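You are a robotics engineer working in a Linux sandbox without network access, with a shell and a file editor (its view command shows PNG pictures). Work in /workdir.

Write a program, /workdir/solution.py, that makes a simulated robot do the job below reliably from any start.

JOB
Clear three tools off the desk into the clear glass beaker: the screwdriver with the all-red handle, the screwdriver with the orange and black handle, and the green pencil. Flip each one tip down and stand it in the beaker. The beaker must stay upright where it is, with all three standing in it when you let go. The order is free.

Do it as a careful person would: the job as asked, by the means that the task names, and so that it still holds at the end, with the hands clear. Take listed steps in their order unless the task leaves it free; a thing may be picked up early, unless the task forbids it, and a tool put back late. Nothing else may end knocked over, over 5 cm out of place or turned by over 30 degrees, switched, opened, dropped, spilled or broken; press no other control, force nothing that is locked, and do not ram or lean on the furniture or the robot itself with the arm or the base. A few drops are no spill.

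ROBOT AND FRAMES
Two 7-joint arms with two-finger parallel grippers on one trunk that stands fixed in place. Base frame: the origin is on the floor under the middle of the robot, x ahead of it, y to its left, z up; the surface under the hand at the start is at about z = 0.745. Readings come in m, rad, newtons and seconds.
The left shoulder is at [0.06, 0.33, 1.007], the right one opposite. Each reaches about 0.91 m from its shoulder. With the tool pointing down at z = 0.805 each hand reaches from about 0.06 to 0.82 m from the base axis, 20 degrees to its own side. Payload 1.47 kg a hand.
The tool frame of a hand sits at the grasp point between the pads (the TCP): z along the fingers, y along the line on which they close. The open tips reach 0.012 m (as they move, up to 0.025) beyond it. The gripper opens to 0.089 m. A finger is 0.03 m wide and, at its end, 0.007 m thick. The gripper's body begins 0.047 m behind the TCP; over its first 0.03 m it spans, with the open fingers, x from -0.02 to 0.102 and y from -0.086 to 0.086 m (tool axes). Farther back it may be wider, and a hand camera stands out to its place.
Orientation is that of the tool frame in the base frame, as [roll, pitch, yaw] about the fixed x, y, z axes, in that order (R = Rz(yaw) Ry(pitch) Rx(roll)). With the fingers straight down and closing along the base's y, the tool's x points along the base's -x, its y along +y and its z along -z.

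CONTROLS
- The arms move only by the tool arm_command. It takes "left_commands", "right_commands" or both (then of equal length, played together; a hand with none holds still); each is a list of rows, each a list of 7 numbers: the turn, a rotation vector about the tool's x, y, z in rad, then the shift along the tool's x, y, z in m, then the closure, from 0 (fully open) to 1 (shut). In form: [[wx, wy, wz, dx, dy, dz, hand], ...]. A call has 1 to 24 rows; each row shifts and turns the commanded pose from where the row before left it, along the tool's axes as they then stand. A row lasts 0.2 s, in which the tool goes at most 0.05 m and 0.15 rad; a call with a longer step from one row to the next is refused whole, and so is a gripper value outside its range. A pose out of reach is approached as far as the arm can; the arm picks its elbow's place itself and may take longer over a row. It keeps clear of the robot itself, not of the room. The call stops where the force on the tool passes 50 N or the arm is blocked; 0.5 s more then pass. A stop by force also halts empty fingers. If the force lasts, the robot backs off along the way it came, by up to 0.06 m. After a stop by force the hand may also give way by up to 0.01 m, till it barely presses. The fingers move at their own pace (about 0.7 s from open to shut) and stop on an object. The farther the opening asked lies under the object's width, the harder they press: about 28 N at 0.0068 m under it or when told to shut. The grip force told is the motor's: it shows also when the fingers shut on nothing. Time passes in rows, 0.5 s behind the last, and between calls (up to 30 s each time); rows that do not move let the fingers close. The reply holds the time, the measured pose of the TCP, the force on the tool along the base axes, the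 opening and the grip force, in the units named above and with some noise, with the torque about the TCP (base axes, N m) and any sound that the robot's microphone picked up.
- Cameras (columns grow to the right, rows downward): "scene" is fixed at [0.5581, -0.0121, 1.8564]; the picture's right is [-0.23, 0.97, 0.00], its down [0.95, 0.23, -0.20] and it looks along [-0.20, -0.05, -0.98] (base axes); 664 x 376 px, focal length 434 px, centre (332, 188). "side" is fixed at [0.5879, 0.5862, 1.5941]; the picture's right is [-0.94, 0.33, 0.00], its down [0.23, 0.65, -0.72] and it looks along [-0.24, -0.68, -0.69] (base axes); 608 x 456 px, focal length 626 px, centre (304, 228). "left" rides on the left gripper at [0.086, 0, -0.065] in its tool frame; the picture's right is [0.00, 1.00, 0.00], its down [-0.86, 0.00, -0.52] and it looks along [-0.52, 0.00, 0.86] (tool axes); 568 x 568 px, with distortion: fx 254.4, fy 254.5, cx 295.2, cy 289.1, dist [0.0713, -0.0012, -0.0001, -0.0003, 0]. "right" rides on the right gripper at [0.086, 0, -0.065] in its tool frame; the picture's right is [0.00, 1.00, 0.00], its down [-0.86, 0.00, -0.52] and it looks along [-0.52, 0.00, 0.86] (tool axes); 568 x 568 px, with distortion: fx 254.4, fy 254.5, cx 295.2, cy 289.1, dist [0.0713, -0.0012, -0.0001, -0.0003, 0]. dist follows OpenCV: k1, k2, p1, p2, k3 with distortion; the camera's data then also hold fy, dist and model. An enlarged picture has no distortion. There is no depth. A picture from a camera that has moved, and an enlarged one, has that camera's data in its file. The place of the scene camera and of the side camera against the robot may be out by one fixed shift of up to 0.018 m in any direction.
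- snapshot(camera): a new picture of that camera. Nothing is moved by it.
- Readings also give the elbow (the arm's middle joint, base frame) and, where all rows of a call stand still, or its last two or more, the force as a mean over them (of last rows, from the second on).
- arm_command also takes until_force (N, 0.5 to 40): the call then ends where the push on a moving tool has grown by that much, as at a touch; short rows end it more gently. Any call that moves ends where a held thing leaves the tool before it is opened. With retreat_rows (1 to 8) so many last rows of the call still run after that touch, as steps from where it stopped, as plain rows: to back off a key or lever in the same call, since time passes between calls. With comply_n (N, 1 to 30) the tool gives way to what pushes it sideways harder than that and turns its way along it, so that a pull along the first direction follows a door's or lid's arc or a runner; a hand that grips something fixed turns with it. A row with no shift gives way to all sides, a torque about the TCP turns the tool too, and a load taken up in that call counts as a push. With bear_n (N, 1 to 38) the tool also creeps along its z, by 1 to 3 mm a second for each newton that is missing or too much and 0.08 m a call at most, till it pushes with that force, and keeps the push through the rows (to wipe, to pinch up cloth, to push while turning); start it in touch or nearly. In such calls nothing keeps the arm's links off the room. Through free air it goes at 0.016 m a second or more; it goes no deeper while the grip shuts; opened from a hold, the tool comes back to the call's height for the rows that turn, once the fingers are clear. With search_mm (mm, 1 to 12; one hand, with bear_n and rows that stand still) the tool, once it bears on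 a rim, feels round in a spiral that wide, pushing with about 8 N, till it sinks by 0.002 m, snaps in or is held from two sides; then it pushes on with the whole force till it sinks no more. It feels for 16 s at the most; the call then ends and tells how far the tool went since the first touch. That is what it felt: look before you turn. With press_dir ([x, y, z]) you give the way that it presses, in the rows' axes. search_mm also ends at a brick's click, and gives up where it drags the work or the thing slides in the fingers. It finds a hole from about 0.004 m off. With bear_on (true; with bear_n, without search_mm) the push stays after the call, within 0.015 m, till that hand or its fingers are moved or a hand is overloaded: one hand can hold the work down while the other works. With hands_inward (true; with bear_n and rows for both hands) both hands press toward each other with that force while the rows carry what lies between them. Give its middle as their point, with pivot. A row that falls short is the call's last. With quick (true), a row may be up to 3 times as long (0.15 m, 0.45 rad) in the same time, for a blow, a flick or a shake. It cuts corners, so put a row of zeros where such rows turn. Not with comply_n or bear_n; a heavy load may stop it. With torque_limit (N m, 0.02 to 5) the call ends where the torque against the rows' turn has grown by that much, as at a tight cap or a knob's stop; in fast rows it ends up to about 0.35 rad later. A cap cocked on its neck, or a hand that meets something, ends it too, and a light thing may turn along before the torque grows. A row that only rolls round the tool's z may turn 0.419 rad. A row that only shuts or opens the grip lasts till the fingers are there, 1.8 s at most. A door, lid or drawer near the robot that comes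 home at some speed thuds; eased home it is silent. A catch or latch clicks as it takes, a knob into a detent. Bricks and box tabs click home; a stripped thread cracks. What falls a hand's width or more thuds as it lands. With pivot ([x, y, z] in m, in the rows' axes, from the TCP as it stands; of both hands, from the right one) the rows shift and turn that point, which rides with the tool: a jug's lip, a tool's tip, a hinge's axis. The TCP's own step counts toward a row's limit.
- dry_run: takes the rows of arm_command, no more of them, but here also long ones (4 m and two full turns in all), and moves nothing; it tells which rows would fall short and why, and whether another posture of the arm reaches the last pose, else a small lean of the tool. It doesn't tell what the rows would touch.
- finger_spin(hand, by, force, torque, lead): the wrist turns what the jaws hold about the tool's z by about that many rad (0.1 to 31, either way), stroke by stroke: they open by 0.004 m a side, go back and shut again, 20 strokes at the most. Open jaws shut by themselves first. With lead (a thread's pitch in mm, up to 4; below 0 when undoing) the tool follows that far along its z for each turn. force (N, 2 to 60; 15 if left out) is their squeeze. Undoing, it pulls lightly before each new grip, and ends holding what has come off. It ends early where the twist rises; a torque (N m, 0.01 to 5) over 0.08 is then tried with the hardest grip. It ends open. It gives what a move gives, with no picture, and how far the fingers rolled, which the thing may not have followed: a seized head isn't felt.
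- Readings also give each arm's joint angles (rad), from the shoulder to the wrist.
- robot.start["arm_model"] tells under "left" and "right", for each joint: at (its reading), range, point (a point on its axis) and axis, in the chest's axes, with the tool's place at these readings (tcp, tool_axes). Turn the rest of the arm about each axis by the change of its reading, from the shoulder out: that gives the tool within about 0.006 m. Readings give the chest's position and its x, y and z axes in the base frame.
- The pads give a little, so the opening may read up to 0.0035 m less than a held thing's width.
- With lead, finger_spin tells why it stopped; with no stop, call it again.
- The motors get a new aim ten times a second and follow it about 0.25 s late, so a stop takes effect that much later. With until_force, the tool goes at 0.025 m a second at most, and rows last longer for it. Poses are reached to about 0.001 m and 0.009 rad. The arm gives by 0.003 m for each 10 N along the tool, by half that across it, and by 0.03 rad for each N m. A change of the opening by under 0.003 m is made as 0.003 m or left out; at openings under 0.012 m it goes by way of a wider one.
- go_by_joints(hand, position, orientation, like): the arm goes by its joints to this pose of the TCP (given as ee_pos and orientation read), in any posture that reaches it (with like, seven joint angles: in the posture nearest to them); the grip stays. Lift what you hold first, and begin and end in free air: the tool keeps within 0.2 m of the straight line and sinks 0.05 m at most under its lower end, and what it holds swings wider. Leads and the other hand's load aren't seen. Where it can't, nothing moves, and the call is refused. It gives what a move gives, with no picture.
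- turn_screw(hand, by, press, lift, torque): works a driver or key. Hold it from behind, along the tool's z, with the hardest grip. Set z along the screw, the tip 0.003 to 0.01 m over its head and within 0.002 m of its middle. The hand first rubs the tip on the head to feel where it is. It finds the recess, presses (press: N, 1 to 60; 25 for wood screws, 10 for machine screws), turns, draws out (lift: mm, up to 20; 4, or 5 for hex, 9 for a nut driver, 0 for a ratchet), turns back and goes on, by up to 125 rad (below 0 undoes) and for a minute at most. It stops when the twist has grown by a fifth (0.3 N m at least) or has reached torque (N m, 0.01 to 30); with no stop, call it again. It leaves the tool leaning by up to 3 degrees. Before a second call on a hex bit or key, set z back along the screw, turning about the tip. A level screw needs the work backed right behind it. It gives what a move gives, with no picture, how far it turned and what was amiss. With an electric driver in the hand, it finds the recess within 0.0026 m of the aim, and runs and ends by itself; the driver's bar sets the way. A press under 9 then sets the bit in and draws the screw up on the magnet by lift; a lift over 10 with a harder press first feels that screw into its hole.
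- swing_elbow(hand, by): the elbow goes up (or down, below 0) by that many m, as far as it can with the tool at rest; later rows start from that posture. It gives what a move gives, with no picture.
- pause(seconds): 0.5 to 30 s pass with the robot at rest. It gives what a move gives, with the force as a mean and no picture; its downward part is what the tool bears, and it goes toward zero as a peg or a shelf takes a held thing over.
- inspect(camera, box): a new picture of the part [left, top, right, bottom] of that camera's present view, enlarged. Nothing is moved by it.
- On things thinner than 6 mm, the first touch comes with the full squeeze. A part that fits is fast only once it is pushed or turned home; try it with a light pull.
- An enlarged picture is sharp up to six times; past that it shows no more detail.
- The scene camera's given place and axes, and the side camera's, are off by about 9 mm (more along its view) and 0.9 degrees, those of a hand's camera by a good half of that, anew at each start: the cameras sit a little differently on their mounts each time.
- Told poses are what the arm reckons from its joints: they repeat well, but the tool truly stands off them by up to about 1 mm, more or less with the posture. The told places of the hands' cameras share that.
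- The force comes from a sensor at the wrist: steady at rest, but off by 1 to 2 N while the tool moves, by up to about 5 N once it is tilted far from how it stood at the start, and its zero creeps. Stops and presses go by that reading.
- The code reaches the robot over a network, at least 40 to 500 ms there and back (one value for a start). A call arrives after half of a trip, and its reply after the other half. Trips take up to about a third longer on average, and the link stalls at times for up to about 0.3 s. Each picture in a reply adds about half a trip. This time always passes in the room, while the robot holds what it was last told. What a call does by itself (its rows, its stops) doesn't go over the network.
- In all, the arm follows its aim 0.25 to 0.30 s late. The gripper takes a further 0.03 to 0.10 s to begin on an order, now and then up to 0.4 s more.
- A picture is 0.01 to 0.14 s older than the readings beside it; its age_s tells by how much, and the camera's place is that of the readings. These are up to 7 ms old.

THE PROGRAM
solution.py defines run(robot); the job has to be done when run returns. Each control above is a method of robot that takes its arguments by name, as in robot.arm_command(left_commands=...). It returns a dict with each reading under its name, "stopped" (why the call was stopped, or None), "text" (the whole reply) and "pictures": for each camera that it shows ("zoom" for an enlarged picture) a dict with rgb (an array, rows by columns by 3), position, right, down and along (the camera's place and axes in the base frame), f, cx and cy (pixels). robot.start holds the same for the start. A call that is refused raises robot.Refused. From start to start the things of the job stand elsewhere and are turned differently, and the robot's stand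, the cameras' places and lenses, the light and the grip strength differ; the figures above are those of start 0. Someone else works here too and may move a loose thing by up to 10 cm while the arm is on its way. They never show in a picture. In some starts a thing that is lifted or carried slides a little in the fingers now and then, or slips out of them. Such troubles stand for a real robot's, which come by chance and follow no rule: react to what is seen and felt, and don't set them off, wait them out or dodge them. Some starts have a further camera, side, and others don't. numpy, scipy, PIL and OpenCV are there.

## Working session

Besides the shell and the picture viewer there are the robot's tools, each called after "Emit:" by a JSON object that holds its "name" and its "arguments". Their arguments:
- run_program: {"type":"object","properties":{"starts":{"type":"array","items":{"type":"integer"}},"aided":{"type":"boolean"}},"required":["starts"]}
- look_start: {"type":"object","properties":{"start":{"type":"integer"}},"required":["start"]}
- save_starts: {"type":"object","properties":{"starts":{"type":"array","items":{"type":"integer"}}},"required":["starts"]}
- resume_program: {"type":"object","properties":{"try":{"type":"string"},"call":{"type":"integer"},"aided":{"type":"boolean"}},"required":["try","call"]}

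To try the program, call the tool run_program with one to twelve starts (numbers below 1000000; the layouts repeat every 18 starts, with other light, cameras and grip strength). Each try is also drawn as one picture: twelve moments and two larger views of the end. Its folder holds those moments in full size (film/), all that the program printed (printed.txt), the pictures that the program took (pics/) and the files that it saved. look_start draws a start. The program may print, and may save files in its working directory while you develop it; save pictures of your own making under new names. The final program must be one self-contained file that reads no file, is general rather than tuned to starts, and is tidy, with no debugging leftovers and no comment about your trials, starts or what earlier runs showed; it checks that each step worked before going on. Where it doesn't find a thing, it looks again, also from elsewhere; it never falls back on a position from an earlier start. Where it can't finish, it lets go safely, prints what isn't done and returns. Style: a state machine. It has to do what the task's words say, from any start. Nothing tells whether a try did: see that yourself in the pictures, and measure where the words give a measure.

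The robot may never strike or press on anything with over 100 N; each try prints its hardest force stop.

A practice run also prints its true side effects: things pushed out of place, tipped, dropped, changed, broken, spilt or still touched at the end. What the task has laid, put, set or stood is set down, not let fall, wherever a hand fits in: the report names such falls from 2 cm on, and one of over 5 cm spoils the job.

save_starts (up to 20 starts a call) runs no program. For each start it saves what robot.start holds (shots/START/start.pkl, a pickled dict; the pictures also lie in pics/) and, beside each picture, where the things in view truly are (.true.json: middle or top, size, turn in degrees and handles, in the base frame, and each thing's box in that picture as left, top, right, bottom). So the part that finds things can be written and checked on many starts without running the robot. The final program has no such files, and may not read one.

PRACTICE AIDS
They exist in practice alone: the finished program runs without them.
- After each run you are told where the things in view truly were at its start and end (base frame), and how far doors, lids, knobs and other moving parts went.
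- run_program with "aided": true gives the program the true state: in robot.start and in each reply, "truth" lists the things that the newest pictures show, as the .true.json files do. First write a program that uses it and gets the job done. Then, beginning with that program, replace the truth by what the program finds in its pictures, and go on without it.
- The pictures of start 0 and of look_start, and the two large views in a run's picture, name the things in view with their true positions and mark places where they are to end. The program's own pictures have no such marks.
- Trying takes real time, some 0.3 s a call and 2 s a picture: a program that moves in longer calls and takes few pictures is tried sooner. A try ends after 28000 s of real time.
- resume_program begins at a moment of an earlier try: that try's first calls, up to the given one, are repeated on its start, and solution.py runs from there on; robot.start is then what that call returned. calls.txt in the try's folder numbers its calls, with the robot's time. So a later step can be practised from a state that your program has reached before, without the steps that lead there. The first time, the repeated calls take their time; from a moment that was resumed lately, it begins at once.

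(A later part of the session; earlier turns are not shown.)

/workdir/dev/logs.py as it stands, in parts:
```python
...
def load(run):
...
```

View /workdir/dev/m.png

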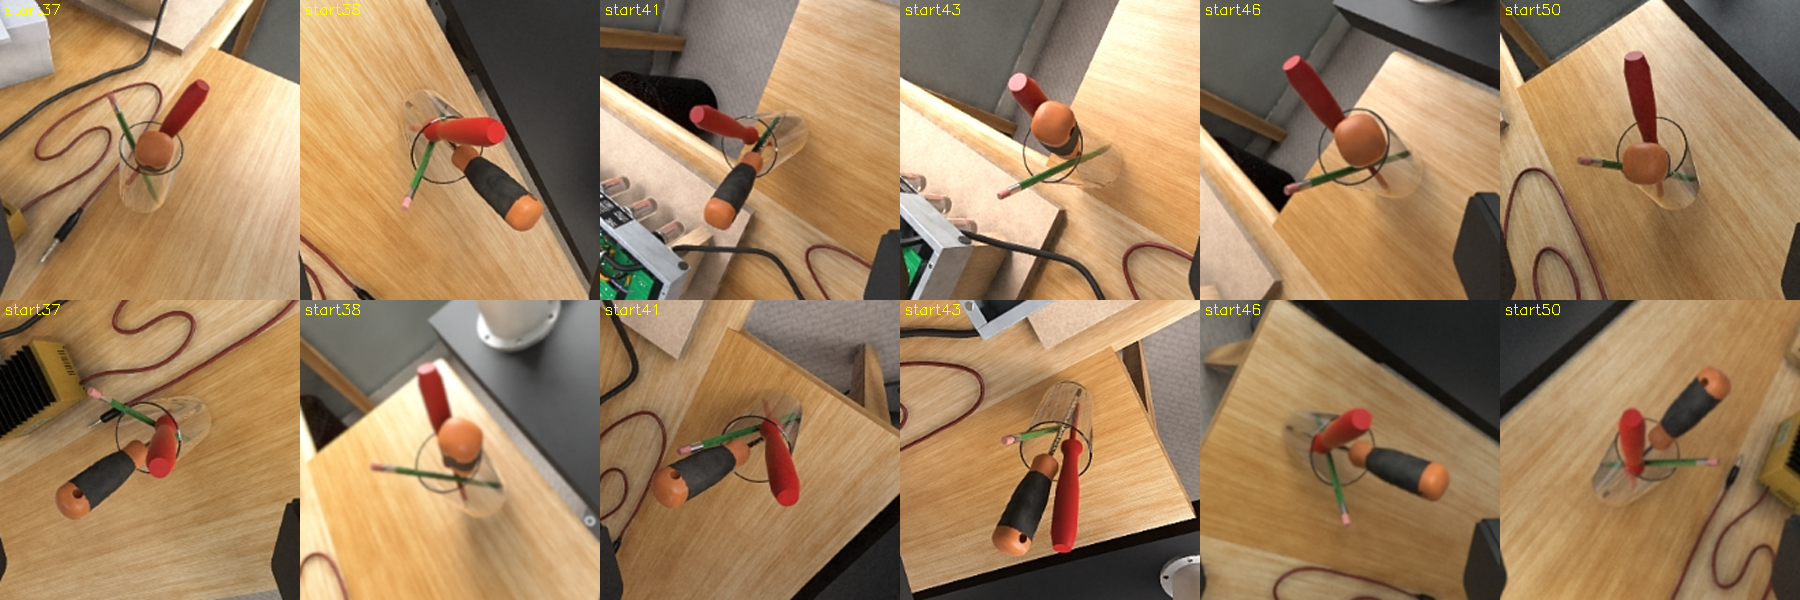

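```bash
cd /workdir && for r in 010_start34 011_start37; do grep -A22 "red right" runs/$r/debug.txt | grep "gap\|held\|watch\|call " | cut -c1-150; done; python3 - <<'E'
import pickle
print([(round(s['left_ee_pos'][2],2),round(s['right_ee_pos'][2],2)) for s in (pickle.load(open(f'shots/{i}/start.pkl','rb')) for i in range(18))])
E
grep -h -A9 "carries 3" runs/01[01]*/debug.txt | grep "red\|  gap\|held" | grep -v again | cut -c1-150 | head -40
```

```text
    red right [15. -8.] 0.14 0.032 1 gap 0.0109 carries 0
    gap 0.0229 held [ 0.1351 -0.      0.0591] [-0.969   0.     -0.2471]
    held [0.1357 0.0011 0.0628] [-0.9689 -0.0016 -0.2474] red err [-2.3  0.1 -0.6] lean 90 az -168 (true tilt 90 foot 0.977)
    watch True [ 0.1397 -0.0003  0.0625] [-0.9707 -0.0042 -0.2402] red err [ 0.6 -1.   2.8] lean 18 az -134 (true tilt 18 foot 0.975) beaker err [ 0.8
    watch True [ 0.1425 -0.0004  0.0558] [-0.979   0.0007 -0.2037] red err [-0.  -1.9  4.4] lean 16 az -147 (true tilt 16 foot 0.879) beaker err [ 0.7
    watch True [ 0.1404 -0.0003  0.0552] [-0.9796  0.001  -0.2009] red err [-0.6 -1.3  6.4] lean 17 az -140 (true tilt 17 foot 0.862) beaker err [ 0.8
    watch True [ 0.1435 -0.      0.0559] [-0.9793 -0.0006 -0.2025] red err [ 0.2 -1.8  3.6] lean 16 az -137 (true tilt 16 foot 0.809) beaker err [ 0.9
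   call 154 stopped: stopped in row 10 (right hand): the force on the tool changed by as much as was asked; the [0.2, -0.6, 0.4] 0.02
    red right [15. -8.] 0.14 0.032 1 gap 0.0099 carries 0
    gap 0.0229 held [ 0.1355 -0.      0.0605] [-0.9661 -0.     -0.2583]
    held [ 0.134  -0.0015  0.0665] [-0.9579 -0.004  -0.287 ] red err [-2.   0.9 -4. ] lean 88 az -168 (true tilt 89 foot 0.976)
    watch True [ 0.137  -0.0031  0.0613] [-0.9705  0.0006 -0.241 ] red err [ 1.6 -3.1 -0.2] lean 12 az -134 (true tilt 12 foot 0.982) beaker err [ 0.5
    watch True [ 0.1364 -0.0032  0.0581] [-0.9721  0.0053 -0.2343] red err [ 1.  -4.7  0. ] lean 15 az -132 (true tilt 16 foot 0.888) beaker err [ 0.6
    watch True [ 0.1353 -0.004   0.06  ] [-0.9678  0.0105 -0.2517] red err [ 1.3 -4.7  0.1] lean 16 az -130 (true tilt 16 foot 0.868) beaker err [ 0.6
    watch True [ 0.1343 -0.0042  0.0613] [-0.9659  0.014  -0.2585] red err [ 1.  -4.6  0.8] lean 16 az -130 (true tilt 15 foot 0.815) beaker err [ 0.4
   call 158 stopped: stopped in row 12 (right hand): the force on the tool changed by as much as was asked; the [0.5, -0.2, -0.4] 0.02
[(1.09, 1.17), (1.08, 1.05), (1.15, 1.15), (1.09, 1.17), (1.16, 1.12), (1.11, 1.14), (1.08, 1.13), (1.18, 1.13), (1.1, 1.11), (1.17, 1.15), (1.07, 1.16), (1.13, 1.17), (1.18, 1.08), (1.15, 1.08), (1.15, 1.11), (1.09, 1.08), (1.16, 1.08), (1.07, 1.1)]
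    gap 0.0341 held [0.1544 0.     0.0241] [-0.996  -0.     -0.0889]
    held [0.1551 0.0005 0.0242] [-0.9963 -0.0089 -0.0854] ora err [-1.5  2.6 -2. ] lean 85 az 161 (true tilt 2 foot 0.984)
    red right [0. 0.] 0.125 0.032 1 gap 0.0093 carries 3
    gap 0.0229 held [ 0.1252 -0.      0.0166] [-1.     -0.      0.0019]
    held [ 0.1246 -0.0022  0.0159] [-1.      0.0092 -0.0028] red err [-4.1  0.6  0.8] lean 90 az -166 (true tilt 90 foot 0.983)
    red right [ 0. -4.] 0.135 0.037 1 gap 0.0112 carries 3
    gap 0.0228 held [0.134  0.     0.0193] [-1.     -0.     -0.0095]
    held [0.1335 0.0011 0.022 ] [-0.9998  0.0014 -0.0173] red err [-3.8 -2.4 -2.5] lean 89 az -167 (true tilt 89 foot 0.981)
    red right [ 0. -4.] 0.115 0.037 -1 gap 0.0160 carries 3
    gap 0.0228 held [-0.1144 -0.      0.0144] [0.9999 0.     0.0123]
    held [-0.112  -0.0003  0.0141] [ 1.     -0.0005  0.0024] red err [-5.2 -1.1  3.8] lean 90 az -167 (true tilt 91 foot 0.981)
    red right [-10.  -4.] 0.135 0.037 -1 gap 0.0158 carries 3
    gap 0.022 held [-0.1321 -0.      0.002 ] [0.9871 0.     0.1603]
    held [-0.1336  0.0015  0.003 ] [ 0.9872 -0.0165  0.1587] red err [-1.6 -0.7 -2.2] lean 89 az -166 (true tilt 90 foot 0.978)
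    red right [10. -4.] 0.115 0.037 1 gap 0.0146 carries 3
    gap 0.0227 held [0.1145 0.     0.0408] [-0.9848 -0.     -0.1737]
    held [0.1139 0.0004 0.042 ] [-0.9843 -0.0109 -0.1761] red err [-4.2 -0.1  1.3] lean 90 az -168 (true tilt 90 foot 0.978)
    red right [-10.   0.] 0.115 0.037 -1 gap 0.0161 carries 3
    gap 0.0228 held [-0.1125 -0.      0.0018] [ 0.9877 -0.      0.1566]
    held [-0.1117  0.0004 -0.0052] [ 0.9798 -0.0054  0.1998] red err [-1.7 -0.1  0.7] lean 92 az -167 (true tilt 93 foot 0.978)
    red right [ 0. -4.] 0.125 0.037 -1 gap 0.0150 carries 3
    gap 0.0228 held [-0.125  0.     0.02 ] [ 0.9999 -0.     -0.0122]
    held [-0.1234 -0.0012  0.0182] [1.     0.0042 0.0036] red err [-0.7 -0.8  0.2] lean 90 az -167 (true tilt 90 foot 0.981)
    red right [-10.   0.] 0.115 0.037 -1 gap 0.0150 carries 3
    gap 0.0228 held [-0.1128  0.     -0.0015] [ 0.9852 -0.      0.1714]
    held [-0.1125 -0.001  -0.0021] [0.9866 0.0031 0.1628] red err [-1.1 -0.2  1.6] lean 90 az -168 (true tilt 91 foot 0.981)
    red right [ 0. -4.] 0.115 0.037 -1 gap 0.0164 carries 3
    gap 0.0228 held [-0.1145 -0.      0.0213] [ 0.9998 -0.     -0.0205]
    held [-0.1136 -0.0021  0.0207] [ 0.9998  0.0042 -0.0196] red err [-1.8 -1.1  0.5] lean 89 az -168 (true tilt 89 foot 0.98)
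    gap 0.0333 held [ 0.1337 -0.     -0.053 ] [-0.8912  0.      0.4536]
    held [ 0.1337 -0.     -0.053 ] [-0.8912  0.      0.4536] ora err [-0.4  0.3 -0.9] lean 87 az 117 (true tilt 2 foot 0.985)
    red right [10. -4.] 0.115 0.037 1 gap 0.0141 carries 3
    gap 0.0227 held [ 0.1141 -0.      0.0394] [-0.9856  0.     -0.169 ]
    held [ 0.1162 -0.0013  0.0414] [-0.984   0.0094 -0.178 ] red err [ 0.5 -0.4 -0.6] lean 90 az -167 (true tilt 90 foot 0.98)
```

```bash
cd /workdir && wc -l src/*.py dev/debug.py && cat dev/build.sh && cat src/a_geometry.py src/b_tools.py src/c_arm.py
```

```text
  122 src/a_geometry.py
   85 src/b_tools.py
  146 src/c_arm.py
  213 src/d_camera.py
  238 src/e_finding.py
   75 src/f_room.py
   92 src/g_rig.py
  388 src/h_planner.py
  393 src/i_job.py
   92 dev/debug.py
 1844 total
#!/bin/bash
cd /workdir
if [ "$1" = debug ]; then cat src/*.py dev/debug.py > solution.py; else cat src/*.py > solution.py; fi
python3 -c "import solution" && rm -rf __pycache__ && wc -l solution.py
"""Stands two screwdrivers and a pencil tip down in a glass beaker."""
import warnings
from dataclasses import dataclass
from functools import cache
from itertools import product

import cv2
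import numpy as np
from scipy import ndimage
from scipy.optimize import least_squares
from scipy.spatial.transform import Rotation

HANDS = ("left", "right")
UP = np.array([0.0, 0.0, 1.0])
DESK_Z = 0.745
FULL_GAP = 0.0887
CAMERA_IN_HAND = np.array([0.086, 0.0, -0.065])
CAMERA_AXES_IN_HAND = np.array([[0.0, -0.856, -0.517], [1.0, 0.0, 0.0], [0.0, -0.517, 0.856]])

BEAKER_RADIUS = 0.035
BEAKER_INSIDE = 0.0325
RIM_Z = DESK_Z + 0.11
FLOOR_Z = DESK_Z + 0.01


class Trouble(Exception):
    """A step did not work out; the state machine decides what comes next."""


# ------------------------------------------------------------------ geometry

def unit(v):
    v = np.asarray(v, float)
    return v / np.maximum(np.linalg.norm(v, axis=-1, keepdims=True), 1e-12)


def heading(azimuth, lean=np.pi / 2):
    """Unit vector that leans away from straight up towards the azimuth."""
    azimuth, lean = np.broadcast_arrays(azimuth, lean)
    return np.stack([np.sin(lean) * np.cos(azimuth), np.sin(lean) * np.sin(azimuth), np.cos(lean)], -1)


def frame(z, x):
    """Rotation with the given z axis and its x axis as near to x as possible."""
    z = unit(z)
    x = unit(x - z * np.sum(x * z, -1, keepdims=True))
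    return np.stack([x, np.cross(z, x), z], -1)


def turn(axis, angle):
    skew = np.cross(np.eye(3), axis)
    angle = np.asarray(angle, float)[..., None, None]
    return np.eye(3) + np.sin(angle) * skew + (1 - np.cos(angle)) * (skew @ skew)


def rotvec(matrix):
    return Rotation.from_matrix(matrix).as_rotvec()


def wrap(angle):
    return (angle + np.pi) % (2 * np.pi) - np.pi


@dataclass
class Pose:
    """A frame (or a stack of frames) in the base frame."""
    p: np.ndarray
    R: np.ndarray

    def __getitem__(self, index):
        return Pose(self.p[index], self.R[index])

    def shifted(self, by):
        return Pose(self.p + by, self.R)

    def place(self, points):
        return self.p[..., None, :] + points @ np.swapaxes(self.R, -1, -2)

    def towards(self, other, share):
        swing = Rotation.from_rotvec(share * rotvec(self.R.T @ other.R)).as_matrix()
        return Pose(self.p + share * (other.p - self.p), self.R @ swing)

    def steps_to(self, other, shift, angle):
        count = max(np.linalg.norm(other.p - self.p) / shift, np.linalg.norm(rotvec(self.R.T @ other.R)) / angle)
        count = max(1, int(np.ceil(count)))
        return [self.towards(other, (i + 1) / count) for i in range(count)]


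def stacked(poses):
    return Pose(np.array([pose.p for pose in poses]), np.array([pose.R for pose in poses]))


@dataclass
class Balls:
    """A body as a set of spheres; the centres may carry leading axes for many placements."""
    centres: np.ndarray
    radii: np.ndarray

    def __add__(self, other):
        return Balls(np.concatenate([self.centres, other.centres], -2), np.concatenate([self.radii, other.radii]))

    def __getitem__(self, which):
        return Balls(self.centres[..., which, :], self.radii[which])

    def at(self, pose):
        return Balls(pose.place(self.centres), self.radii)

    def gap_to(self, other):
        """Smallest distance to one fixed set of spheres, for each placement."""
        if not len(other.radii):
            return np.ones(self.centres.shape[:-2])
        flat = self.centres.reshape(-1, 3).astype(np.float32)
        fixed = other.centres.astype(np.float32)
        nearest = np.empty(len(flat), np.float32)
        for i in range(0, len(flat), 20000):
            part = flat[i:i + 20000]
            squares = (fixed ** 2).sum(1)[:, None] + (part ** 2).sum(1) - 2 * fixed @ part.T
            nearest[i:i + 20000] = (np.sqrt(np.maximum(squares, 0)) - other.radii[:, None].astype(np.float32)).min(0)
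        return (nearest.reshape(self.centres.shape[:-1]) - self.radii).min(-1)


NO_BALLS = Balls(np.zeros((0, 3)), np.zeros(0))


# ------------------------------------------------------------------ the tools

GREEN, RED, ORANGE, PINK, DARK, PLAIN = range(6)


@dataclass(frozen=True)
class Kind:
    """One of the tools. Places on it are distances from its tip."""
    name: str
    outline: tuple    # (place, radius)
    bands: tuple      # (from, to, colour); the first one tells this tool from other things
    grips: tuple      # where the fingers may take it to stand it in the beaker, best first
    holds: tuple      # where they may take it just to move it, best first
    width: float      # the opening that holds it
    height: float     # of its axis over the desk at the grip, as it lies
    slope: float

    @property
    def length(self):
        return self.outline[-1][0]

    def radius(self, place):
        return np.interp(place, *zip(*self.outline))


PENCIL = Kind("green pencil",
              outline=((0, 0.0006), (0.014, 0.0036), (0.173, 0.0036)),
              bands=((0.0145, 0.150, GREEN), (0.151, 0.163, PLAIN), (0.164, 0.173, PINK)),
              grips=(0.14, 0.13, 0.15), holds=(0.09, 0.06, 0.12, 0.035, 0.145),
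              width=0.007, height=0.0036, slope=0.0)
RED_DRIVER = Kind("red screwdriver",
                  outline=((0, 0.002), (0.013, 0.0033), (0.071, 0.0035), (0.074, 0.0105), (0.080, 0.0108),
                           (0.087, 0.0071), (0.097, 0.0071), (0.132, 0.0108), (0.177, 0.0108), (0.187, 0.0085),
                           (0.191, 0.006)),
                  bands=((0.074, 0.191, RED), (0.014, 0.071, RED)),
                  grips=(0.15, 0.14, 0.16), holds=(0.135, 0.125, 0.115, 0.15, 0.165),
                  width=0.023, height=0.0105, slope=0.0)
ORANGE_DRIVER = Kind("orange and black screwdriver",
                     outline=((0, 0.0015), (0.006, 0.003), (0.099, 0.003), (0.100, 0.0095), (0.103, 0.012),
                              (0.108, 0.013), (0.120, 0.0121), (0.127, 0.0126), (0.148, 0.016), (0.192, 0.016),
                              (0.198, 0.0148), (0.202, 0.0115), (0.204, 0.007)),
                     bands=((0.100, 0.124, ORANGE), (0.124, 0.186, DARK), (0.186, 0.204, ORANGE), (0.0, 0.097, PLAIN)),
                     grips=(0.16, 0.152, 0.168), holds=(0.155, 0.14, 0.17, 0.185),
                     width=0.033, height=0.016, slope=0.045)
KINDS = (PENCIL, ORANGE_DRIVER, RED_DRIVER)


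@dataclass
class Rod:
    """A tool's place (or a stack of places): its tip, and the direction from there to its end."""
    kind: Kind
    tip: np.ndarray
    axis: np.ndarray

    def __getitem__(self, index):
        return Rod(self.kind, self.tip[index], self.axis[index])

    def points(self, places):
        return self.tip[..., None, :] + np.asarray(places)[:, None] * self.axis[..., None, :]

    def grip(self):
        return self.tip + self.kind.grips[0] * self.axis

    def balls(self, step=0.007):
        places = np.arange(0.002, self.kind.length - 0.002, step)
        return Balls(self.points(places), self.kind.radius(places))

    def at(self, pose):
        return Rod(self.kind, pose.p + pose.R @ self.tip, pose.R @ self.axis)

    def seen_from(self, pose):
        return Rod(self.kind, (self.tip - pose.p) @ pose.R, self.axis @ pose.R)

    def distance_to(self, other):
        ends = (0, self.kind.length)
        return np.linalg.norm(self.points(ends) - other.points(ends), axis=-1).max()


def lying(kind, grip, yaw):
    """The tool at rest on the desk, with the middle of its grip over the given place."""
    axis = heading(yaw, np.pi / 2 - kind.slope)
    grip = grip * [1, 1, 0] + (DESK_Z + kind.height) * UP
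    return Rod(kind, grip - kind.grips[0] * axis, axis)


# ------------------------------------------------------------------ the robot's body

def finger_reach(gap):
    """How far the finger tips stand beyond the TCP; they swing forward as they shut."""
    return np.sqrt(0.055 ** 2 - (gap / 2 - 0.009) ** 2) - 0.030


def hand_balls(gap):
    """The gripper and its camera in the tool frame; the first FINGER_BALLS are the finger plates."""
    tip, half = finger_reach(gap), gap / 2
    rows = [(x, side * (half + out), tip - back, radius) for side in (-1, 1) for x in (-0.01, 0.0, 0.01)
            for out, back, radius in ((0.004, 0.005, 0.006), (0.007, 0.017, 0.0075), (0.007, 0.029, 0.0075))]
    for side in (-1, 1):
        knuckle, back = 0.0435 + 0.39 * gap, 0.069 + 0.17 * gap
        rows += [(x, side * (half + 0.007), tip - 0.045, 0.011) for x in (-0.006, 0.006)]
        rows += [(0, side * (half + 0.023), tip - 0.059, 0.011), (0, side * knuckle, tip - back, 0.011),
                 (0, side * (knuckle / 2 + 0.02), -0.074, 0.012), (0, side * 0.026, -0.072, 0.027),
                 (0, side * 0.021, -0.1, 0.031), (0, side * 0.012, -0.13, 0.038)]
        rows += [(x, side * y, -0.057, 0.011) for x in (-0.013, 0.013) for y in (0.013, 0.042)]
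    rows += [(0, 0, -0.072, 0.027), (-0.043, 0, -0.1, 0.026), (0.046, 0, -0.117, 0.009), (0.06, 0, -0.108, 0.009),
             (0.074, 0, -0.098, 0.009), (0.092, 0, -0.078, 0.022), (0, 0, -0.165, 0.046), (0, 0, -0.205, 0.042),
             (0, 0, -0.245, 0.045)]
    rows = np.array(rows)
    return Balls(rows[:, :3], rows[:, 3])


FINGER_BALLS = 18


class Arm:
    """Kinematics of one arm, from the model that the robot gives."""

    def __init__(self, start, hand):
        model = start["arm_model"][hand]
        origin, axes = np.array(start["chest position"]), np.array(start["chest axes"])
        self.zero = np.array(model["at"])
        self.low, self.high = np.array(model["range"]).T
        self.points = origin + np.array(model["point"]) @ axes
        self.axes = unit(np.array(model["axis"]) @ axes)
        self.tcp = origin + np.array(model["tcp"]) @ axes
        self.tool = Rotation.from_matrix((np.array(model["tool_axes"]) @ axes).T).as_matrix()
        upright, points, axes = self.forward(np.zeros((1, 7)))
        self.shoulder = points[0, 0]
        self.upper, self.fore = points[0, 3] - self.shoulder, points[0, 4] - points[0, 3]
        self.last, self.upright = upright.p[0] - points[0, 4], upright.R[0]
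        self.signs = np.sign(axes[0].sum(1))

    def forward(self, joints):
        """Tool poses, and a point and the direction of each joint's axis, for rows of joint angles."""
        R, t = np.tile(np.eye(3), (len(joints), 1, 1)), np.zeros((len(joints), 3))
        points, axes = [], []
        for j in range(7):
            points.append(R @ self.points[j] + t)
            axes.append(R @ self.axes[j])
            R = R @ turn(self.axes[j], joints[:, j] - self.zero[j])
            t = points[-1] - R @ self.points[j]
        return Pose(R @ self.tcp + t, R @ self.tool), np.stack(points, 1), np.stack(axes, 1)

    def pose(self, joints):
        return self.forward(joints[None])[0][0]

    def postures(self, pose, margin=0.2):
        """All sets of joint angles that reach the pose, in steps of the last joint (closed form)."""
        side = np.array([0.0, 1.0, 0.0])
        roll = np.tile(np.arange(self.low[6] + margin, self.high[6] - margin, 0.06), 2)
        branch = np.repeat([1.0, -1.0], len(roll) // 2)
        wrist_axes = pose.R @ self.upright.T @ turn(UP, -roll)
        reach = pose.p - wrist_axes @ self.last - self.shoulder
        a, b = np.linalg.norm(self.upper), np.linalg.norm(self.fore)
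        cosine = ((reach ** 2).sum(1) - a * a - b * b) / (2 * a * b)
        bend = (np.arccos(np.clip(cosine, -1, 1)) + np.arctan2(self.upper[0], self.upper[2])
                - np.arctan2(self.fore[0], self.fore[2]))
        folded = self.upper + turn(side, bend) @ self.fore
        slant = bend - np.arctan2(folded[:, 0], folded[:, 2])
        along, hinge = unit(reach), wrist_axes[:, :, 1]
        share = (along * hinge).sum(1)
        across = hinge - share[:, None] * along
        swivel = -share / (np.linalg.norm(across, axis=1) * np.tan(slant) + 1e-12)
        across = unit(across)
        sine = branch * np.sqrt(np.maximum(1 - swivel ** 2, 0))
        out = swivel[:, None] * across + sine[:, None] * np.cross(along, across)
        forearm = np.cos(slant)[:, None] * along + np.sin(slant)[:, None] * out
        elbow_axis = np.cross(along, out)
        fore_axes = np.stack([np.cross(elbow_axis, forearm), elbow_axis, forearm], -1)
        U, W = fore_axes @ turn(side, -bend), np.swapaxes(fore_axes, 1, 2) @ wrist_axes
        joints = np.stack([np.arctan2(U[:, 1, 2], U[:, 0, 2]), np.arccos(np.clip(U[:, 2, 2], -1, 1)),
                           np.arctan2(U[:, 2, 1], -U[:, 2, 0]), bend, np.arctan2(-W[:, 0, 1], W[:, 1, 1]),
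                           np.arctan2(-W[:, 2, 0], W[:, 2, 2]), roll], 1)
        joints = joints[(np.abs(cosine) < 0.93) & (np.abs(swivel) < 1)]
        mirrored = wrap(joints * [1, -1, 1, 1, 1, 1, 1] + [np.pi, 0, np.pi, 0, 0, 0, 0])
        joints = np.concatenate([joints, mirrored]) * self.signs
        return joints[self.room_left(joints) > margin]

    def room_left(self, joints):
        return np.minimum(joints - self.low, self.high - joints).min(-1)

    def awkwardness(self, joints):
        """Low for a raised elbow, an unturned wrist and joints far from their ends."""
        near_end = np.maximum(0.6 - np.minimum(joints - self.low, self.high - joints), 0)
        return (0.25 * joints[:, 0] ** 2 + 0.6 * joints[:, 2] ** 2 + 0.1 * joints[:, 4] ** 2
                + 1.5 * np.maximum(0.5 - joints[:, 5], 0) + 4 * (near_end ** 2).sum(1))

    def follow(self, joints, poses):
        """Joint angles (postures x poses x 7) along a tool path, and which postures get through."""
        track, fine = [], np.ones(len(joints), bool)
        for pose in poses:
            before = joints
            for _ in range(3):
                tool, points, axes = self.forward(joints)
                error = np.c_[pose.p - tool.p, 0.3 * rotvec(pose.R @ np.swapaxes(tool.R, 1, 2))]
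                J = np.concatenate([np.cross(axes, tool.p[:, None] - points), 0.3 * axes], 2)
                damped = np.swapaxes(J, 1, 2) @ J + 1e-4 * np.eye(6)
                joints = joints + (J @ np.linalg.solve(damped, error[..., None]))[..., 0]
            fine &= ((np.linalg.norm(error, axis=1) < 0.002) & (self.room_left(joints) > 0.1)
                     & (np.abs(joints - before).max(1) < 0.35))
            track.append(joints)
        return np.stack(track, 1), fine

    def links(self, joints):
        """Tool poses and the spheres of the links; the first WRIST_BALLS lie beyond the forearm's bend."""
        tool, points, axes = self.forward(joints)
        shoulder, top, elbow, wrist = points[:, 0], points[:, 2], points[:, 3], points[:, 4]
        knee = wrist + axes[:, 4] * ((elbow - wrist) * axes[:, 4]).sum(1, keepdims=True)
        neck = tool.p - 0.22 * tool.R[:, :, 2]
        chain = [(wrist, neck, 0.5, 0.05), (wrist, knee, 0.0, 0.062), (wrist, knee, 0.2, 0.055),
                 (wrist, knee, 0.4, 0.055), (wrist, knee, 0.6, 0.06), (wrist, knee, 0.8, 0.07),
                 (knee, elbow, 0.5, 0.08), (knee, elbow, 1.0, 0.085), (top, shoulder, 0.2, 0.07),
                 (top, shoulder, 0.5, 0.07), (top, shoulder, 0.8, 0.09)]
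        centres = np.stack([a + share * (b - a) for a, b, share, _ in chain], 1)
        return tool, Balls(centres, np.array([link[3] for link in chain]))

    def column(self):
        drops = np.array([0.0, 0.06, 0.12, 0.18, 0.24])
        return Balls(self.shoulder - drops[:, None] * UP, np.array([0.1, 0.08, 0.065, 0.065, 0.07]))


WRIST_BALLS = 4


def in_view(gap):
    """The parts of a hand that stand in its own camera's way."""
    balls = hand_balls(gap)
    palm = Balls(np.array([[0.012, y, -0.066] for y in np.linspace(-0.045, 0.045, 7)]), np.full(7, 0.029))
    return balls[balls.centres[:, 0] < 0.04] + palm
```

```bash
cd /workdir && cat src/d_camera.py src/e_finding.py
```

```text
# ------------------------------------------------------------------ pictures

TINT_UNIT = 64


def blurred(image, blur):
    return cv2.GaussianBlur(image, (0, 0), blur) if blur else image


def smoothstep(value, low, high):
    return np.clip((value - low) / (high - low), 0, 1)


class Lens:
    """What is learnt about one camera: how it sits on its mount and how it renders the desk's colour."""

    def __init__(self):
        self.offset = np.zeros(6)
        self.wood = np.array([0.24, 0.38, 5.27], np.float32)


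class Picture:
    """An image with its camera's data, and the robot's body as it stood at that time."""

    def __init__(self, data, lens, body=NO_BALLS, own=NO_BALLS):
        self.rgb = np.asarray(data["rgb"])[..., :3]
        self.lens, self.body, self.own = lens, body, own
        self.told = Pose(np.array(data["position"], float),
                         Rotation.from_matrix(np.array([data["right"], data["down"], data["along"]]).T).as_matrix())
        self.focal = np.array([data["f"], data.get("fy", data["f"])], float)
        self.centre = np.array([data["cx"], data["cy"]], float) - 0.5
        self.radial = np.asarray(data["dist"], float)[:2] if "dist" in data else np.zeros(2)
        self.size = np.array(self.rgb.shape[1::-1])
        self.maps = {}

    def camera(self, offset=None):
        offset = self.lens.offset if offset is None else offset
        return Pose(self.told.p + self.told.R @ offset[:3], self.told.R @ Rotation.from_rotvec(offset[3:]).as_matrix())

    def stretch(self, flat):
        square = np.minimum((flat ** 2).sum(-1, keepdims=True), 9)
        return 1 + square * (self.radial[0] + square * self.radial[1])

    def project(self, points):
        camera = self.camera()
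        local = (points - camera.p) @ camera.R
        flat = local[..., :2] / np.maximum(local[..., 2:], 1e-4)
        return self.centre + self.focal * flat * self.stretch(flat)

    def rays(self, pixels, offset=None):
        flat = seen = (pixels - self.centre) / self.focal
        for _ in range(6):
            flat = seen / self.stretch(flat)
        camera = self.camera(offset)
        return camera.p, np.concatenate([flat, np.ones_like(flat[..., :1])], -1) @ camera.R.T

    def on_plane(self, pixels, height, offset=None):
        eye, rays = self.rays(pixels, offset)
        return eye + rays * (height - eye[2]) / np.minimum(rays[..., 2:], -1e-6)

    def inside(self, pixels, border=1):
        return ((pixels >= border) & (pixels <= self.size - 1 - border)).all(-1)

    def sample(self, image, points):
        return look_up(image, self.project(points))

    def sees(self, points, others=NO_BALLS):
        """Which points lie in the picture with nothing known in front of them."""
        return self.inside(self.project(points)) & ~hidden(self.camera().p, points, self.body + self.own + others)

    def uncovered(self):
        """1 where the camera's own hand is not in the way."""
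        if "uncovered" not in self.maps:
            grid = np.stack(np.meshgrid(np.arange(2, self.size[0], 4), np.arange(2, self.size[1], 4)), -1)
            eye, rays = self.rays(grid.astype(float))
            covered = hidden(eye, eye + unit(rays), Balls(self.own.centres, self.own.radii + 0.004))
            self.maps["uncovered"] = cv2.resize((~covered).astype(np.float32), tuple(self.size))
        return self.maps["uncovered"]

    def shades(self):
        """Log ratios red to green and green to blue, and the log brightness."""
        if "shades" not in self.maps:
            red, green, blue = np.moveaxis(np.log(cv2.GaussianBlur(self.rgb.astype(np.float32), (0, 0), 0.6) + 6), 2, 0)
            self.maps["shades"] = red - green, green - blue, np.maximum(red, green)
        return self.maps["shades"]

    def tints(self):
        """The shades as differences from those of the desk."""
        return np.stack(self.shades(), -1) - self.lens.wood

    def wood(self):
        """1 where the picture shows bare wood."""
        warm, yellow, light = np.moveaxis(self.tints(), 2, 0)
        wood = (warm > -0.13) & (warm < 0.25) & (yellow > -0.22) & (yellow < 0.42) & (light > -1.3)
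        return cv2.morphologyEx(wood.astype(np.uint8), cv2.MORPH_OPEN, np.ones((3, 3), np.uint8)) * self.uncovered()

    def colours(self, blur):
        """How green, red, orange, pink and dark each pixel is, and its tints, as bytes, smoothed by so many pixels."""
        if blur not in self.maps:
            tints = self.tints()
            warm, yellow, light = np.moveaxis(tints, 2, 0)
            cues = np.stack([
                smoothstep(yellow - warm, 0.1, 0.4) * smoothstep(-warm, 0.1, 0.25) * smoothstep(warm, -1.3, -0.95),
                smoothstep(warm, 0.3, 0.65) * smoothstep(-yellow, -0.2, 0.0),
                smoothstep(warm, 0.06, 0.2) * smoothstep(-warm, -0.8, -0.55) * smoothstep(yellow, -0.25, -0.12)
                * smoothstep(-yellow, -0.6, -0.4),
                smoothstep(warm - yellow, 0.17, 0.32) * smoothstep(warm, -0.1, 0.02) * smoothstep(-warm, -0.6, -0.4),
                smoothstep(-light, 0.35, 0.9) * smoothstep(-warm, -0.15, 0.05)], -1)
            images = 255 * cues, 128 + TINT_UNIT * tints * np.array([1, 1, 0.6], np.float32)
            self.maps[blur] = [np.clip(blurred(image, blur) + 0.5, 0, 255).astype(np.uint8) for image in images]
        return self.maps[blur]


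def look_up(image, pixels):
    """The image's values at these pixels (at least two axes of them); zero outside."""
    flat = np.clip(pixels, -10, 1e4).astype(np.float32).reshape(len(pixels), -1, 2)
    values = cv2.remap(image, flat, None, cv2.INTER_LINEAR)
    return values.reshape(pixels.shape[:-1] + image.shape[2:]).astype(np.float32)


def hidden(eye, points, balls):
    """Which points have one of the spheres between them and the eye."""
    rays = points - eye
    length = np.linalg.norm(rays, axis=-1, keepdims=True)
    centres = balls.centres - eye
    along = (rays / length) @ centres.T
    return ((along > 0) & (along < length) & ((centres ** 2).sum(1) - along ** 2 < balls.radii ** 2)).any(-1)


def plane_grid(low, high, step, height):
    x, y = np.meshgrid(np.arange(low[0], high[0], step), np.arange(low[1], high[1], step), indexing="ij")
    return np.stack([x, y, np.full_like(x, height)], -1)


def grain_map(picture, grid):
    """The wood's grain as seen from straight above, and where the picture shows bare wood."""
    warm, yellow, light = picture.shades()
    wood = ((warm > 0.08) & (warm < 0.6) & (yellow > 0.1) & (light > 4.2) & (light < 5.54)).astype(np.float32)
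    valid = picture.sample(wood * picture.uncovered(), grid) > 0.9
    valid &= picture.camera().p[2] - DESK_Z > 0.65 * np.linalg.norm(grid - picture.camera().p, axis=-1)
    grey = picture.sample(np.log(picture.rgb.astype(np.float32).mean(2) + 6), grid)
    weight = valid.astype(np.float32)
    mean = cv2.GaussianBlur(grey * weight, (0, 0), 3) / (cv2.GaussianBlur(weight, (0, 0), 3) + 1e-6)
    return np.clip(cv2.GaussianBlur((grey - mean) * weight, (0, 0), 0.7), -0.08, 0.08), valid


def grain_matches(first, second, reach, half=22):
    """Patches of one grain map found again in another: place, shift, and a matrix of how sure the shift is."""
    found = []
    both = cv2.blur((first[1] & second[1]).astype(np.float32), (2 * half + 1,) * 2)
    edge = half + reach
    for i in range(edge, both.shape[0] - edge, half):
        for j in range(edge, both.shape[1] - edge, half):
            if both[i, j] < 0.9:
                continue
            match = cv2.matchTemplate(second[0][i - edge:i + edge + 1, j - edge:j + edge + 1],
                                      first[0][i - half:i + half + 1, j - half:j + half + 1], cv2.TM_CCOEFF_NORMED)
            a, b = np.unravel_index(np.argmax(match), match.shape)
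            if match[a, b] < 0.55 or min(a, b) == 0 or max(a, b) == 2 * reach:
                continue
            m = match[a - 1:a + 2, b - 1:b + 2].astype(float)
            slope = np.array([m[2, 1] - m[0, 1], m[1, 2] - m[1, 0]]) / 2
            twist = (m[0, 2] + m[2, 0] - m[0, 0] - m[2, 2]) / 4
            curve = np.array([[2 * m[1, 1] - m[0, 1] - m[2, 1], twist], [twist, 2 * m[1, 1] - m[1, 0] - m[1, 2]]])
            if np.linalg.eigvalsh(curve)[0] > 0.004:
                shift = np.array([a, b]) - reach + np.clip(np.linalg.solve(curve, slope), -1, 1)
                found.append(((i, j), shift, np.linalg.cholesky(curve).T))
    return found


def calibrate(pictures, lenses):
    """Finds the mounts' offsets that make the desk's grain agree between all pictures."""
    step = 0.0013
    grid = plane_grid((0.15, -0.42), (0.62, 0.62), step, DESK_Z)
    spread = np.tile([0.005] * 3 + [0.009] * 3, len(lenses))
    count = 0
    for reach in (22, 8, 4):
        maps = [grain_map(picture, grid) for picture in pictures]
        pairs = []
        for a, first in enumerate(pictures):
            for b, second in enumerate(pictures[:a]):
                found = grain_matches(maps[a], maps[b], reach)
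                if found:
                    here = np.array([grid[place] for place, _, _ in found])
                    there = here + step * np.array([[*shift, 0] for _, shift, _ in found])
                    pairs.append((first, first.project(here), second, second.project(there),
                                  np.array([sure for _, _, sure in found])))
        if not pairs:
            break

        def misfits(values):
            offsets = {id(lens): offset for lens, offset in zip(lenses, (values * spread).reshape(-1, 6))}
            parts = [0.5 * values]
            for first, here, second, there, sure in pairs:
                apart = (first.on_plane(here, DESK_Z, offsets[id(first.lens)])
                         - second.on_plane(there, DESK_Z, offsets[id(second.lens)]))
                parts.append((sure @ apart[:, :2, None]).ravel() / (0.25 * step))
            return np.concatenate(parts)

        values = np.concatenate([lens.offset for lens in lenses]) / spread
        values = least_squares(misfits, values, loss="soft_l1").x
        fit = least_squares(misfits, values, loss="cauchy")
        for lens, offset in zip(lenses, (fit.x * spread).reshape(-1, 6)):
            lens.offset = offset
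        count = int((np.abs(fit.fun[len(spread):]) < 1).sum() // 2)
    for lens in lenses:
        shades = [np.stack([picture.sample(shade, grid)[valid] for shade in picture.shades()], 1)
                  for picture, (_, valid) in zip(pictures, maps) if picture.lens is lens]
        if sum(map(len, shades)) > 1000:
            lens.wood = np.median(np.concatenate(shades), 0)
    return count


# ------------------------------------------------------------------ finding the tools

RANDOM = np.random.default_rng(1)


@cache
def probes(kind):
    """Where to compare a picture just inside and just outside the outlines of the tool's coloured bands.

    Rows of place, side (+-1, or 0 at a band's end), way out along the axis (at an end), colour, weight.
    """
    rows = []
    for number, (start, end, colour) in enumerate(kind.bands):
        count = max(3, round((end - start) / 0.009))
        weight = (0.5 if colour in (DARK, PLAIN) else 1.0) * (2.0 if colour == ORANGE else 1.0)
        for place in start + (np.arange(count) + 0.5) * (end - start) / count:
            rows += [(place, side, 0, colour, weight) for side in (-1, 1)]
            if colour == GREEN:
                rows += [(place, side, 0, PLAIN, 0.3) for side in (-1, 1)]
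        for place, way in ((start, -1), (end, 1)):
            inner = any(band[2] == colour and abs(band[(1 - way) // 2] - place) < 0.005
                        for band in kind.bands[:number] + kind.bands[number + 1:])
            if not inner and (colour != PLAIN or place in (0, kind.length)):
                rows.append((place, 0, way, colour, 2.5 * weight))
    place, side, way, colour, weight = np.array(rows).T
    return place, side, way, colour.astype(int), weight / weight.sum()


def probe_answers(rod, picture, blur):
    """For a stack of places of a tool: how well each probe agrees with the picture (1 at best)."""
    place, side, way, colour, _ = probes(rod.kind)
    radius = rod.kind.radius(place)
    centres, axis = rod.points(place), rod.axis[:, None]
    view = picture.camera().p - centres
    across = np.cross(axis, view[:, :1])
    distance, height = np.linalg.norm(view, axis=-1), np.linalg.norm(across, axis=-1)
    across = across / height[..., None]
    step = (1.3 + 1.2 * blur) * np.maximum(distance / picture.focal[0], 0.0008)
    face = centres + (np.abs(way) * 0.8 * radius)[:, None] * np.cross(across, axis)
    along = (way * step * np.minimum(distance / height, 3))[..., None] * axis
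    inner = picture.project(face + (side * np.maximum(radius - step, 0))[..., None] * across - along)
    outer = picture.project(face + (side * (radius + step))[..., None] * across + along)
    cues, tints = picture.colours(blur)
    plain, answers = colour == PLAIN, np.zeros(distance.shape)
    change = look_up(cues, inner[:, ~plain]) - look_up(cues, outer[:, ~plain])
    answers[:, ~plain] = change[:, np.arange(change.shape[1]), colour[~plain]] / 255
    if plain.any():
        change = look_up(tints, inner[:, plain]) - look_up(tints, outer[:, plain])
        answers[:, plain] = np.tanh(np.linalg.norm(change, axis=-1) / (0.35 * TINT_UNIT))
    return answers * (picture.inside(inner) & picture.inside(outer))


def likeness(rod, pictures, blur=0):
    return sum(probe_answers(rod, picture, blur) @ probes(rod.kind)[4] for picture in pictures)


def evidence(rod, pictures, others=NO_BALLS):
    """For each picture: the share of the tool that should be in sight, and how well its colours are borne out."""
    place, _, _, colour, weight = probes(rod.kind)
    weight = weight * (colour < PINK) / weight[colour < PINK].sum()
    shares, marks = [], []
    for picture in pictures:
        seen = weight * picture.sees(rod.points(place), others)
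        shares.append(seen.sum())
        marks.append(probe_answers(rod[None], picture, 0)[0] @ seen / max(seen.sum(), 0.3))
    return np.array(shares), np.array(marks)


def quality(rod, pictures, others=NO_BALLS):
    """Near 0 where the tool is not; over GOOD where the better half of the pictures show it there."""
    shares, marks = evidence(rod, pictures, others)
    marks = np.sort(marks[shares > 0.25])
    return float(marks[len(marks) // 2:].mean()) if len(marks) else 0.0


GOOD = 0.4


def climb(score, size, blurs, count=140):
    """Maximises score(trials, blur) from a unit normal spread by the cross-entropy method."""
    mean, spread = np.zeros(size), np.eye(size)
    for blur in blurs:
        trials = mean + RANDOM.standard_normal((count, size)) @ np.linalg.cholesky(spread).T
        trials[0] = mean
        best = trials[np.argsort(-score(trials, blur))[:count // 8]]
        spread = 0.25 * spread + 0.75 * (best - mean).T @ (best - mean) / len(best) + 1e-6 * np.eye(size)
        mean = best.mean(0)
    return mean


def fit_rod(guess, pictures, pivot, shifts, tilts, blurs=(3, 3, 3, 1.5, 1.5, 1.5, 0, 0, 0, 0, 0, 0)):
    """Moves the guess onto the tool in the pictures; shifts and tilts are rows of likely errors about the pivot."""
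    shifts, tilts = np.array(shifts), np.array(tilts)

    def moved(values):
        axis = unit(guess.axis + values[..., 3:] @ tilts)
        return Rod(guess.kind, guess.tip + pivot * (guess.axis - axis) + values[..., :3] @ shifts, axis)

    return moved(climb(lambda trials, blur: likeness(moved(trials), pictures, blur) - 0.006 * (trials ** 2).sum(1),
                       5, blurs))


def fit_lying(guess, pictures, doubt=0.005):
    side = unit(np.cross(UP, guess.axis))
    level = lying(guess.kind, guess.grip(), np.arctan2(guess.axis[1], guess.axis[0]))
    return fit_rod(level, pictures, guess.kind.grips[0] - 0.03,
                   [2 * doubt * level.axis, doubt * side, 0.001 * UP], [12 * doubt * side, 0.015 * UP])


def search_lying(kind, pictures):
    """Looks all over the pictures for the tool lying on the desk."""
    start, end, colour = kind.bands[0]
    yaws = np.arange(0, 2 * np.pi, np.pi / 30)
    guesses = []
    for picture in pictures:
        cue = picture.colours(1.5)[0][..., colour] / 255 * picture.uncovered()
        count, labels = cv2.connectedComponents((cue > 0.3).astype(np.uint8))
        sizes = np.bincount(labels.ravel())
        seeds = []
        for label in np.argsort(-sizes[1:])[:25] + 1:
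            pixels = np.argwhere(labels == label)[:, ::-1].astype(float)
            places = picture.on_plane(pixels, DESK_Z + kind.height)
            if len(pixels) >= 12 and within_reach(places.mean(0)):
                seeds += [places.mean(0), *places[RANDOM.integers(len(places), size=3)]]
        if seeds:
            grips = np.array(seeds)[:, None] + (kind.grips[0] - (start + end) / 2) * heading(yaws)
            trials = lying(kind, grips.reshape(-1, 3), np.tile(yaws, len(seeds)))
            guesses += [trials[i] for i in np.argsort(-likeness(trials, [picture], 3))[:12]]
    guesses.sort(key=lambda rod: -likeness(rod[None], pictures, 3)[0])
    distinct = []
    for guess in guesses:
        if len(distinct) < 4 and all(guess.distance_to(other) > 0.03 for other in distinct):
            distinct.append(guess)
    if not distinct:
        return None
    rod = max((fit_lying(guess, pictures, 0.008) for guess in distinct), key=lambda rod: likeness(rod[None], pictures))
    middle = rod.tip + (start + end) / 2 * rod.axis
    reverse = Rod(kind, middle + (start + end) / 2 * rod.axis, -rod.axis)
    rod = max((fit_lying(guess, pictures, 0.003) for guess in (rod, reverse)),
              key=lambda rod: likeness(rod[None], pictures))
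    return rod if quality(rod, pictures) > GOOD else None


def fit_held(guess, pose, pictures):
    """Finds where the tool now sits in the fingers; the guess and the result are in the tool frame."""
    rod, sideways = guess.at(pose), pose.R[:, 1]
    pivot, outward = -guess.tip @ guess.axis, np.cross(rod.axis, sideways)
    fits = [fit_rod(rod, pictures, pivot, [slide * rod.axis, 0.003 * outward, 0.001 * sideways],
                    [swing * outward, 0.015 * sideways])
            for slide, swing in ((0.004, 0.04), (0.02, 0.3))]
    return max(fits, key=lambda fit: likeness(fit[None], pictures) + 0.02 * (fit is fits[0])).seen_from(pose)


def search_standing(kind, beaker, pictures, guess=None):
    """The best match among the ways in which the tool can stand tip down in the beaker."""
    def spots(height):
        reach = BEAKER_INSIDE * np.sqrt(RANDOM.random((2500, 1)))
        return beaker + height * UP + reach * heading(RANDOM.uniform(0, 2 * np.pi, 2500))

    tips = spots(0)
    trials = Rod(kind, tips, unit(spots(RIM_Z - FLOOR_Z) - tips))
    guesses = [trials[i] for i in np.argsort(-likeness(trials, pictures, 3))[:2]] + ([guess] if guess else [])
    fits = [fit_rod(rod, pictures, 0.1, np.diag([0.003, 0.003, 0.002]), 0.05 * np.eye(3)[:2]) for rod in guesses]
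    return max(fits, key=lambda rod: likeness(rod[None], pictures))


def stands_in(rod, beaker):
    """Whether the tip is down on the beaker's floor and the tool leaves it through the rim."""
    ends = rod.points([0, (RIM_Z - rod.tip[2]) / max(rod.axis[2], 0.1)])
    return (np.linalg.norm(ends[:, :2] - beaker[:2], axis=1).max() < BEAKER_RADIUS + 0.003
            and abs(rod.tip[2] - FLOOR_Z) < 0.02)


def within_reach(place):
    return 0.1 < place[0] < 0.9 and abs(place[1]) < 0.7


# ------------------------------------------------------------------ finding the beaker

RIM_ANGLES = np.arange(0, 2 * np.pi, np.pi / 24)
RIM_RADIUS = 0.0342


def rim_points(centres, radius=RIM_RADIUS):
    return (centres * [1, 1, 0] + RIM_Z * UP)[..., None, :] + radius * heading(RIM_ANGLES)


def rim_answers(centres, picture, blur):
    """How much of a thin dark line the picture shows at each point of the rim, for a stack of beaker places."""
    if ("rim", blur) not in picture.maps:
        picture.maps["rim", blur] = blurred(picture.shades()[2], blur)
    light = picture.maps["rim", blur]
    ring = picture.project(rim_points(centres))
    tangent = unit(np.roll(ring, 1, -2) - np.roll(ring, -1, -2))
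    step = (2.0 + 1.5 * blur) * tangent[..., ::-1] * [1, -1]
    dip = np.minimum(look_up(light, ring + step), look_up(light, ring - step)) - look_up(light, ring)
    coloured = look_up(picture.colours(0)[0], ring)[..., RED] / 255
    return np.tanh(np.maximum(dip, 0) * (1 + blur) / 0.15) * (1 - coloured) * picture.inside(ring, 4)


def fit_beaker(guess, pictures, doubt=0.002):
    def moved(values):
        return guess + doubt * values @ np.eye(3)[:2]

    return moved(climb(lambda trials, blur: sum(rim_answers(moved(trials), picture, blur).mean(-1)
                                                for picture in pictures), 2, (1.5, 1.5, 0, 0, 0, 0), 80))


def beaker_quality(centre, pictures, others=NO_BALLS):
    marks = []
    for picture in pictures:
        seen = picture.sees(rim_points(centre), others)
        if seen.mean() > 0.3:
            marks.append(rim_answers(centre[None], picture, 0)[0][seen].sum() / max(seen.sum(), 0.6 * len(seen)))
    return float(np.sort(marks)[len(marks) // 2:].mean()) if marks else 0.0


def search_beaker(pictures, low=(0.14, -0.5), high=(0.7, 0.5)):
    """Looks for the ring of the rim at its known height."""
    step = 0.0012
    grid = plane_grid(low, high, step, RIM_Z)
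    away = np.hypot(*np.mgrid[-40:41, -40:41]) * step - RIM_RADIUS
    ring, flanks = np.exp(-(away / 0.0014) ** 2), np.exp(-((np.abs(away) - 0.006) / 0.003) ** 2)
    kernel = (ring / ring.sum() - flanks / flanks.sum()).astype(np.float32)
    votes = 0
    for picture in pictures:
        lines = cv2.morphologyEx(picture.shades()[2], cv2.MORPH_BLACKHAT, np.ones((5, 5), np.uint8))
        lines = np.tanh(lines / 0.2) * picture.uncovered() * (1 - picture.colours(0)[0][..., RED] / np.float32(255))
        votes = votes + np.maximum(cv2.filter2D(picture.sample(lines, grid), -1, kernel), 0) ** 1.5
    found = []
    for _ in range(4):
        i, j = np.unravel_index(np.argmax(votes), votes.shape)
        found.append(fit_beaker(grid[i, j] * [1, 1, 0] + FLOOR_Z * UP, pictures))
        votes[max(i - 8, 0):i + 9, max(j - 8, 0):j + 9] = 0
    centre = max(found, key=lambda centre: beaker_quality(centre, pictures))
    return centre if beaker_quality(centre, pictures) > GOOD else None
```

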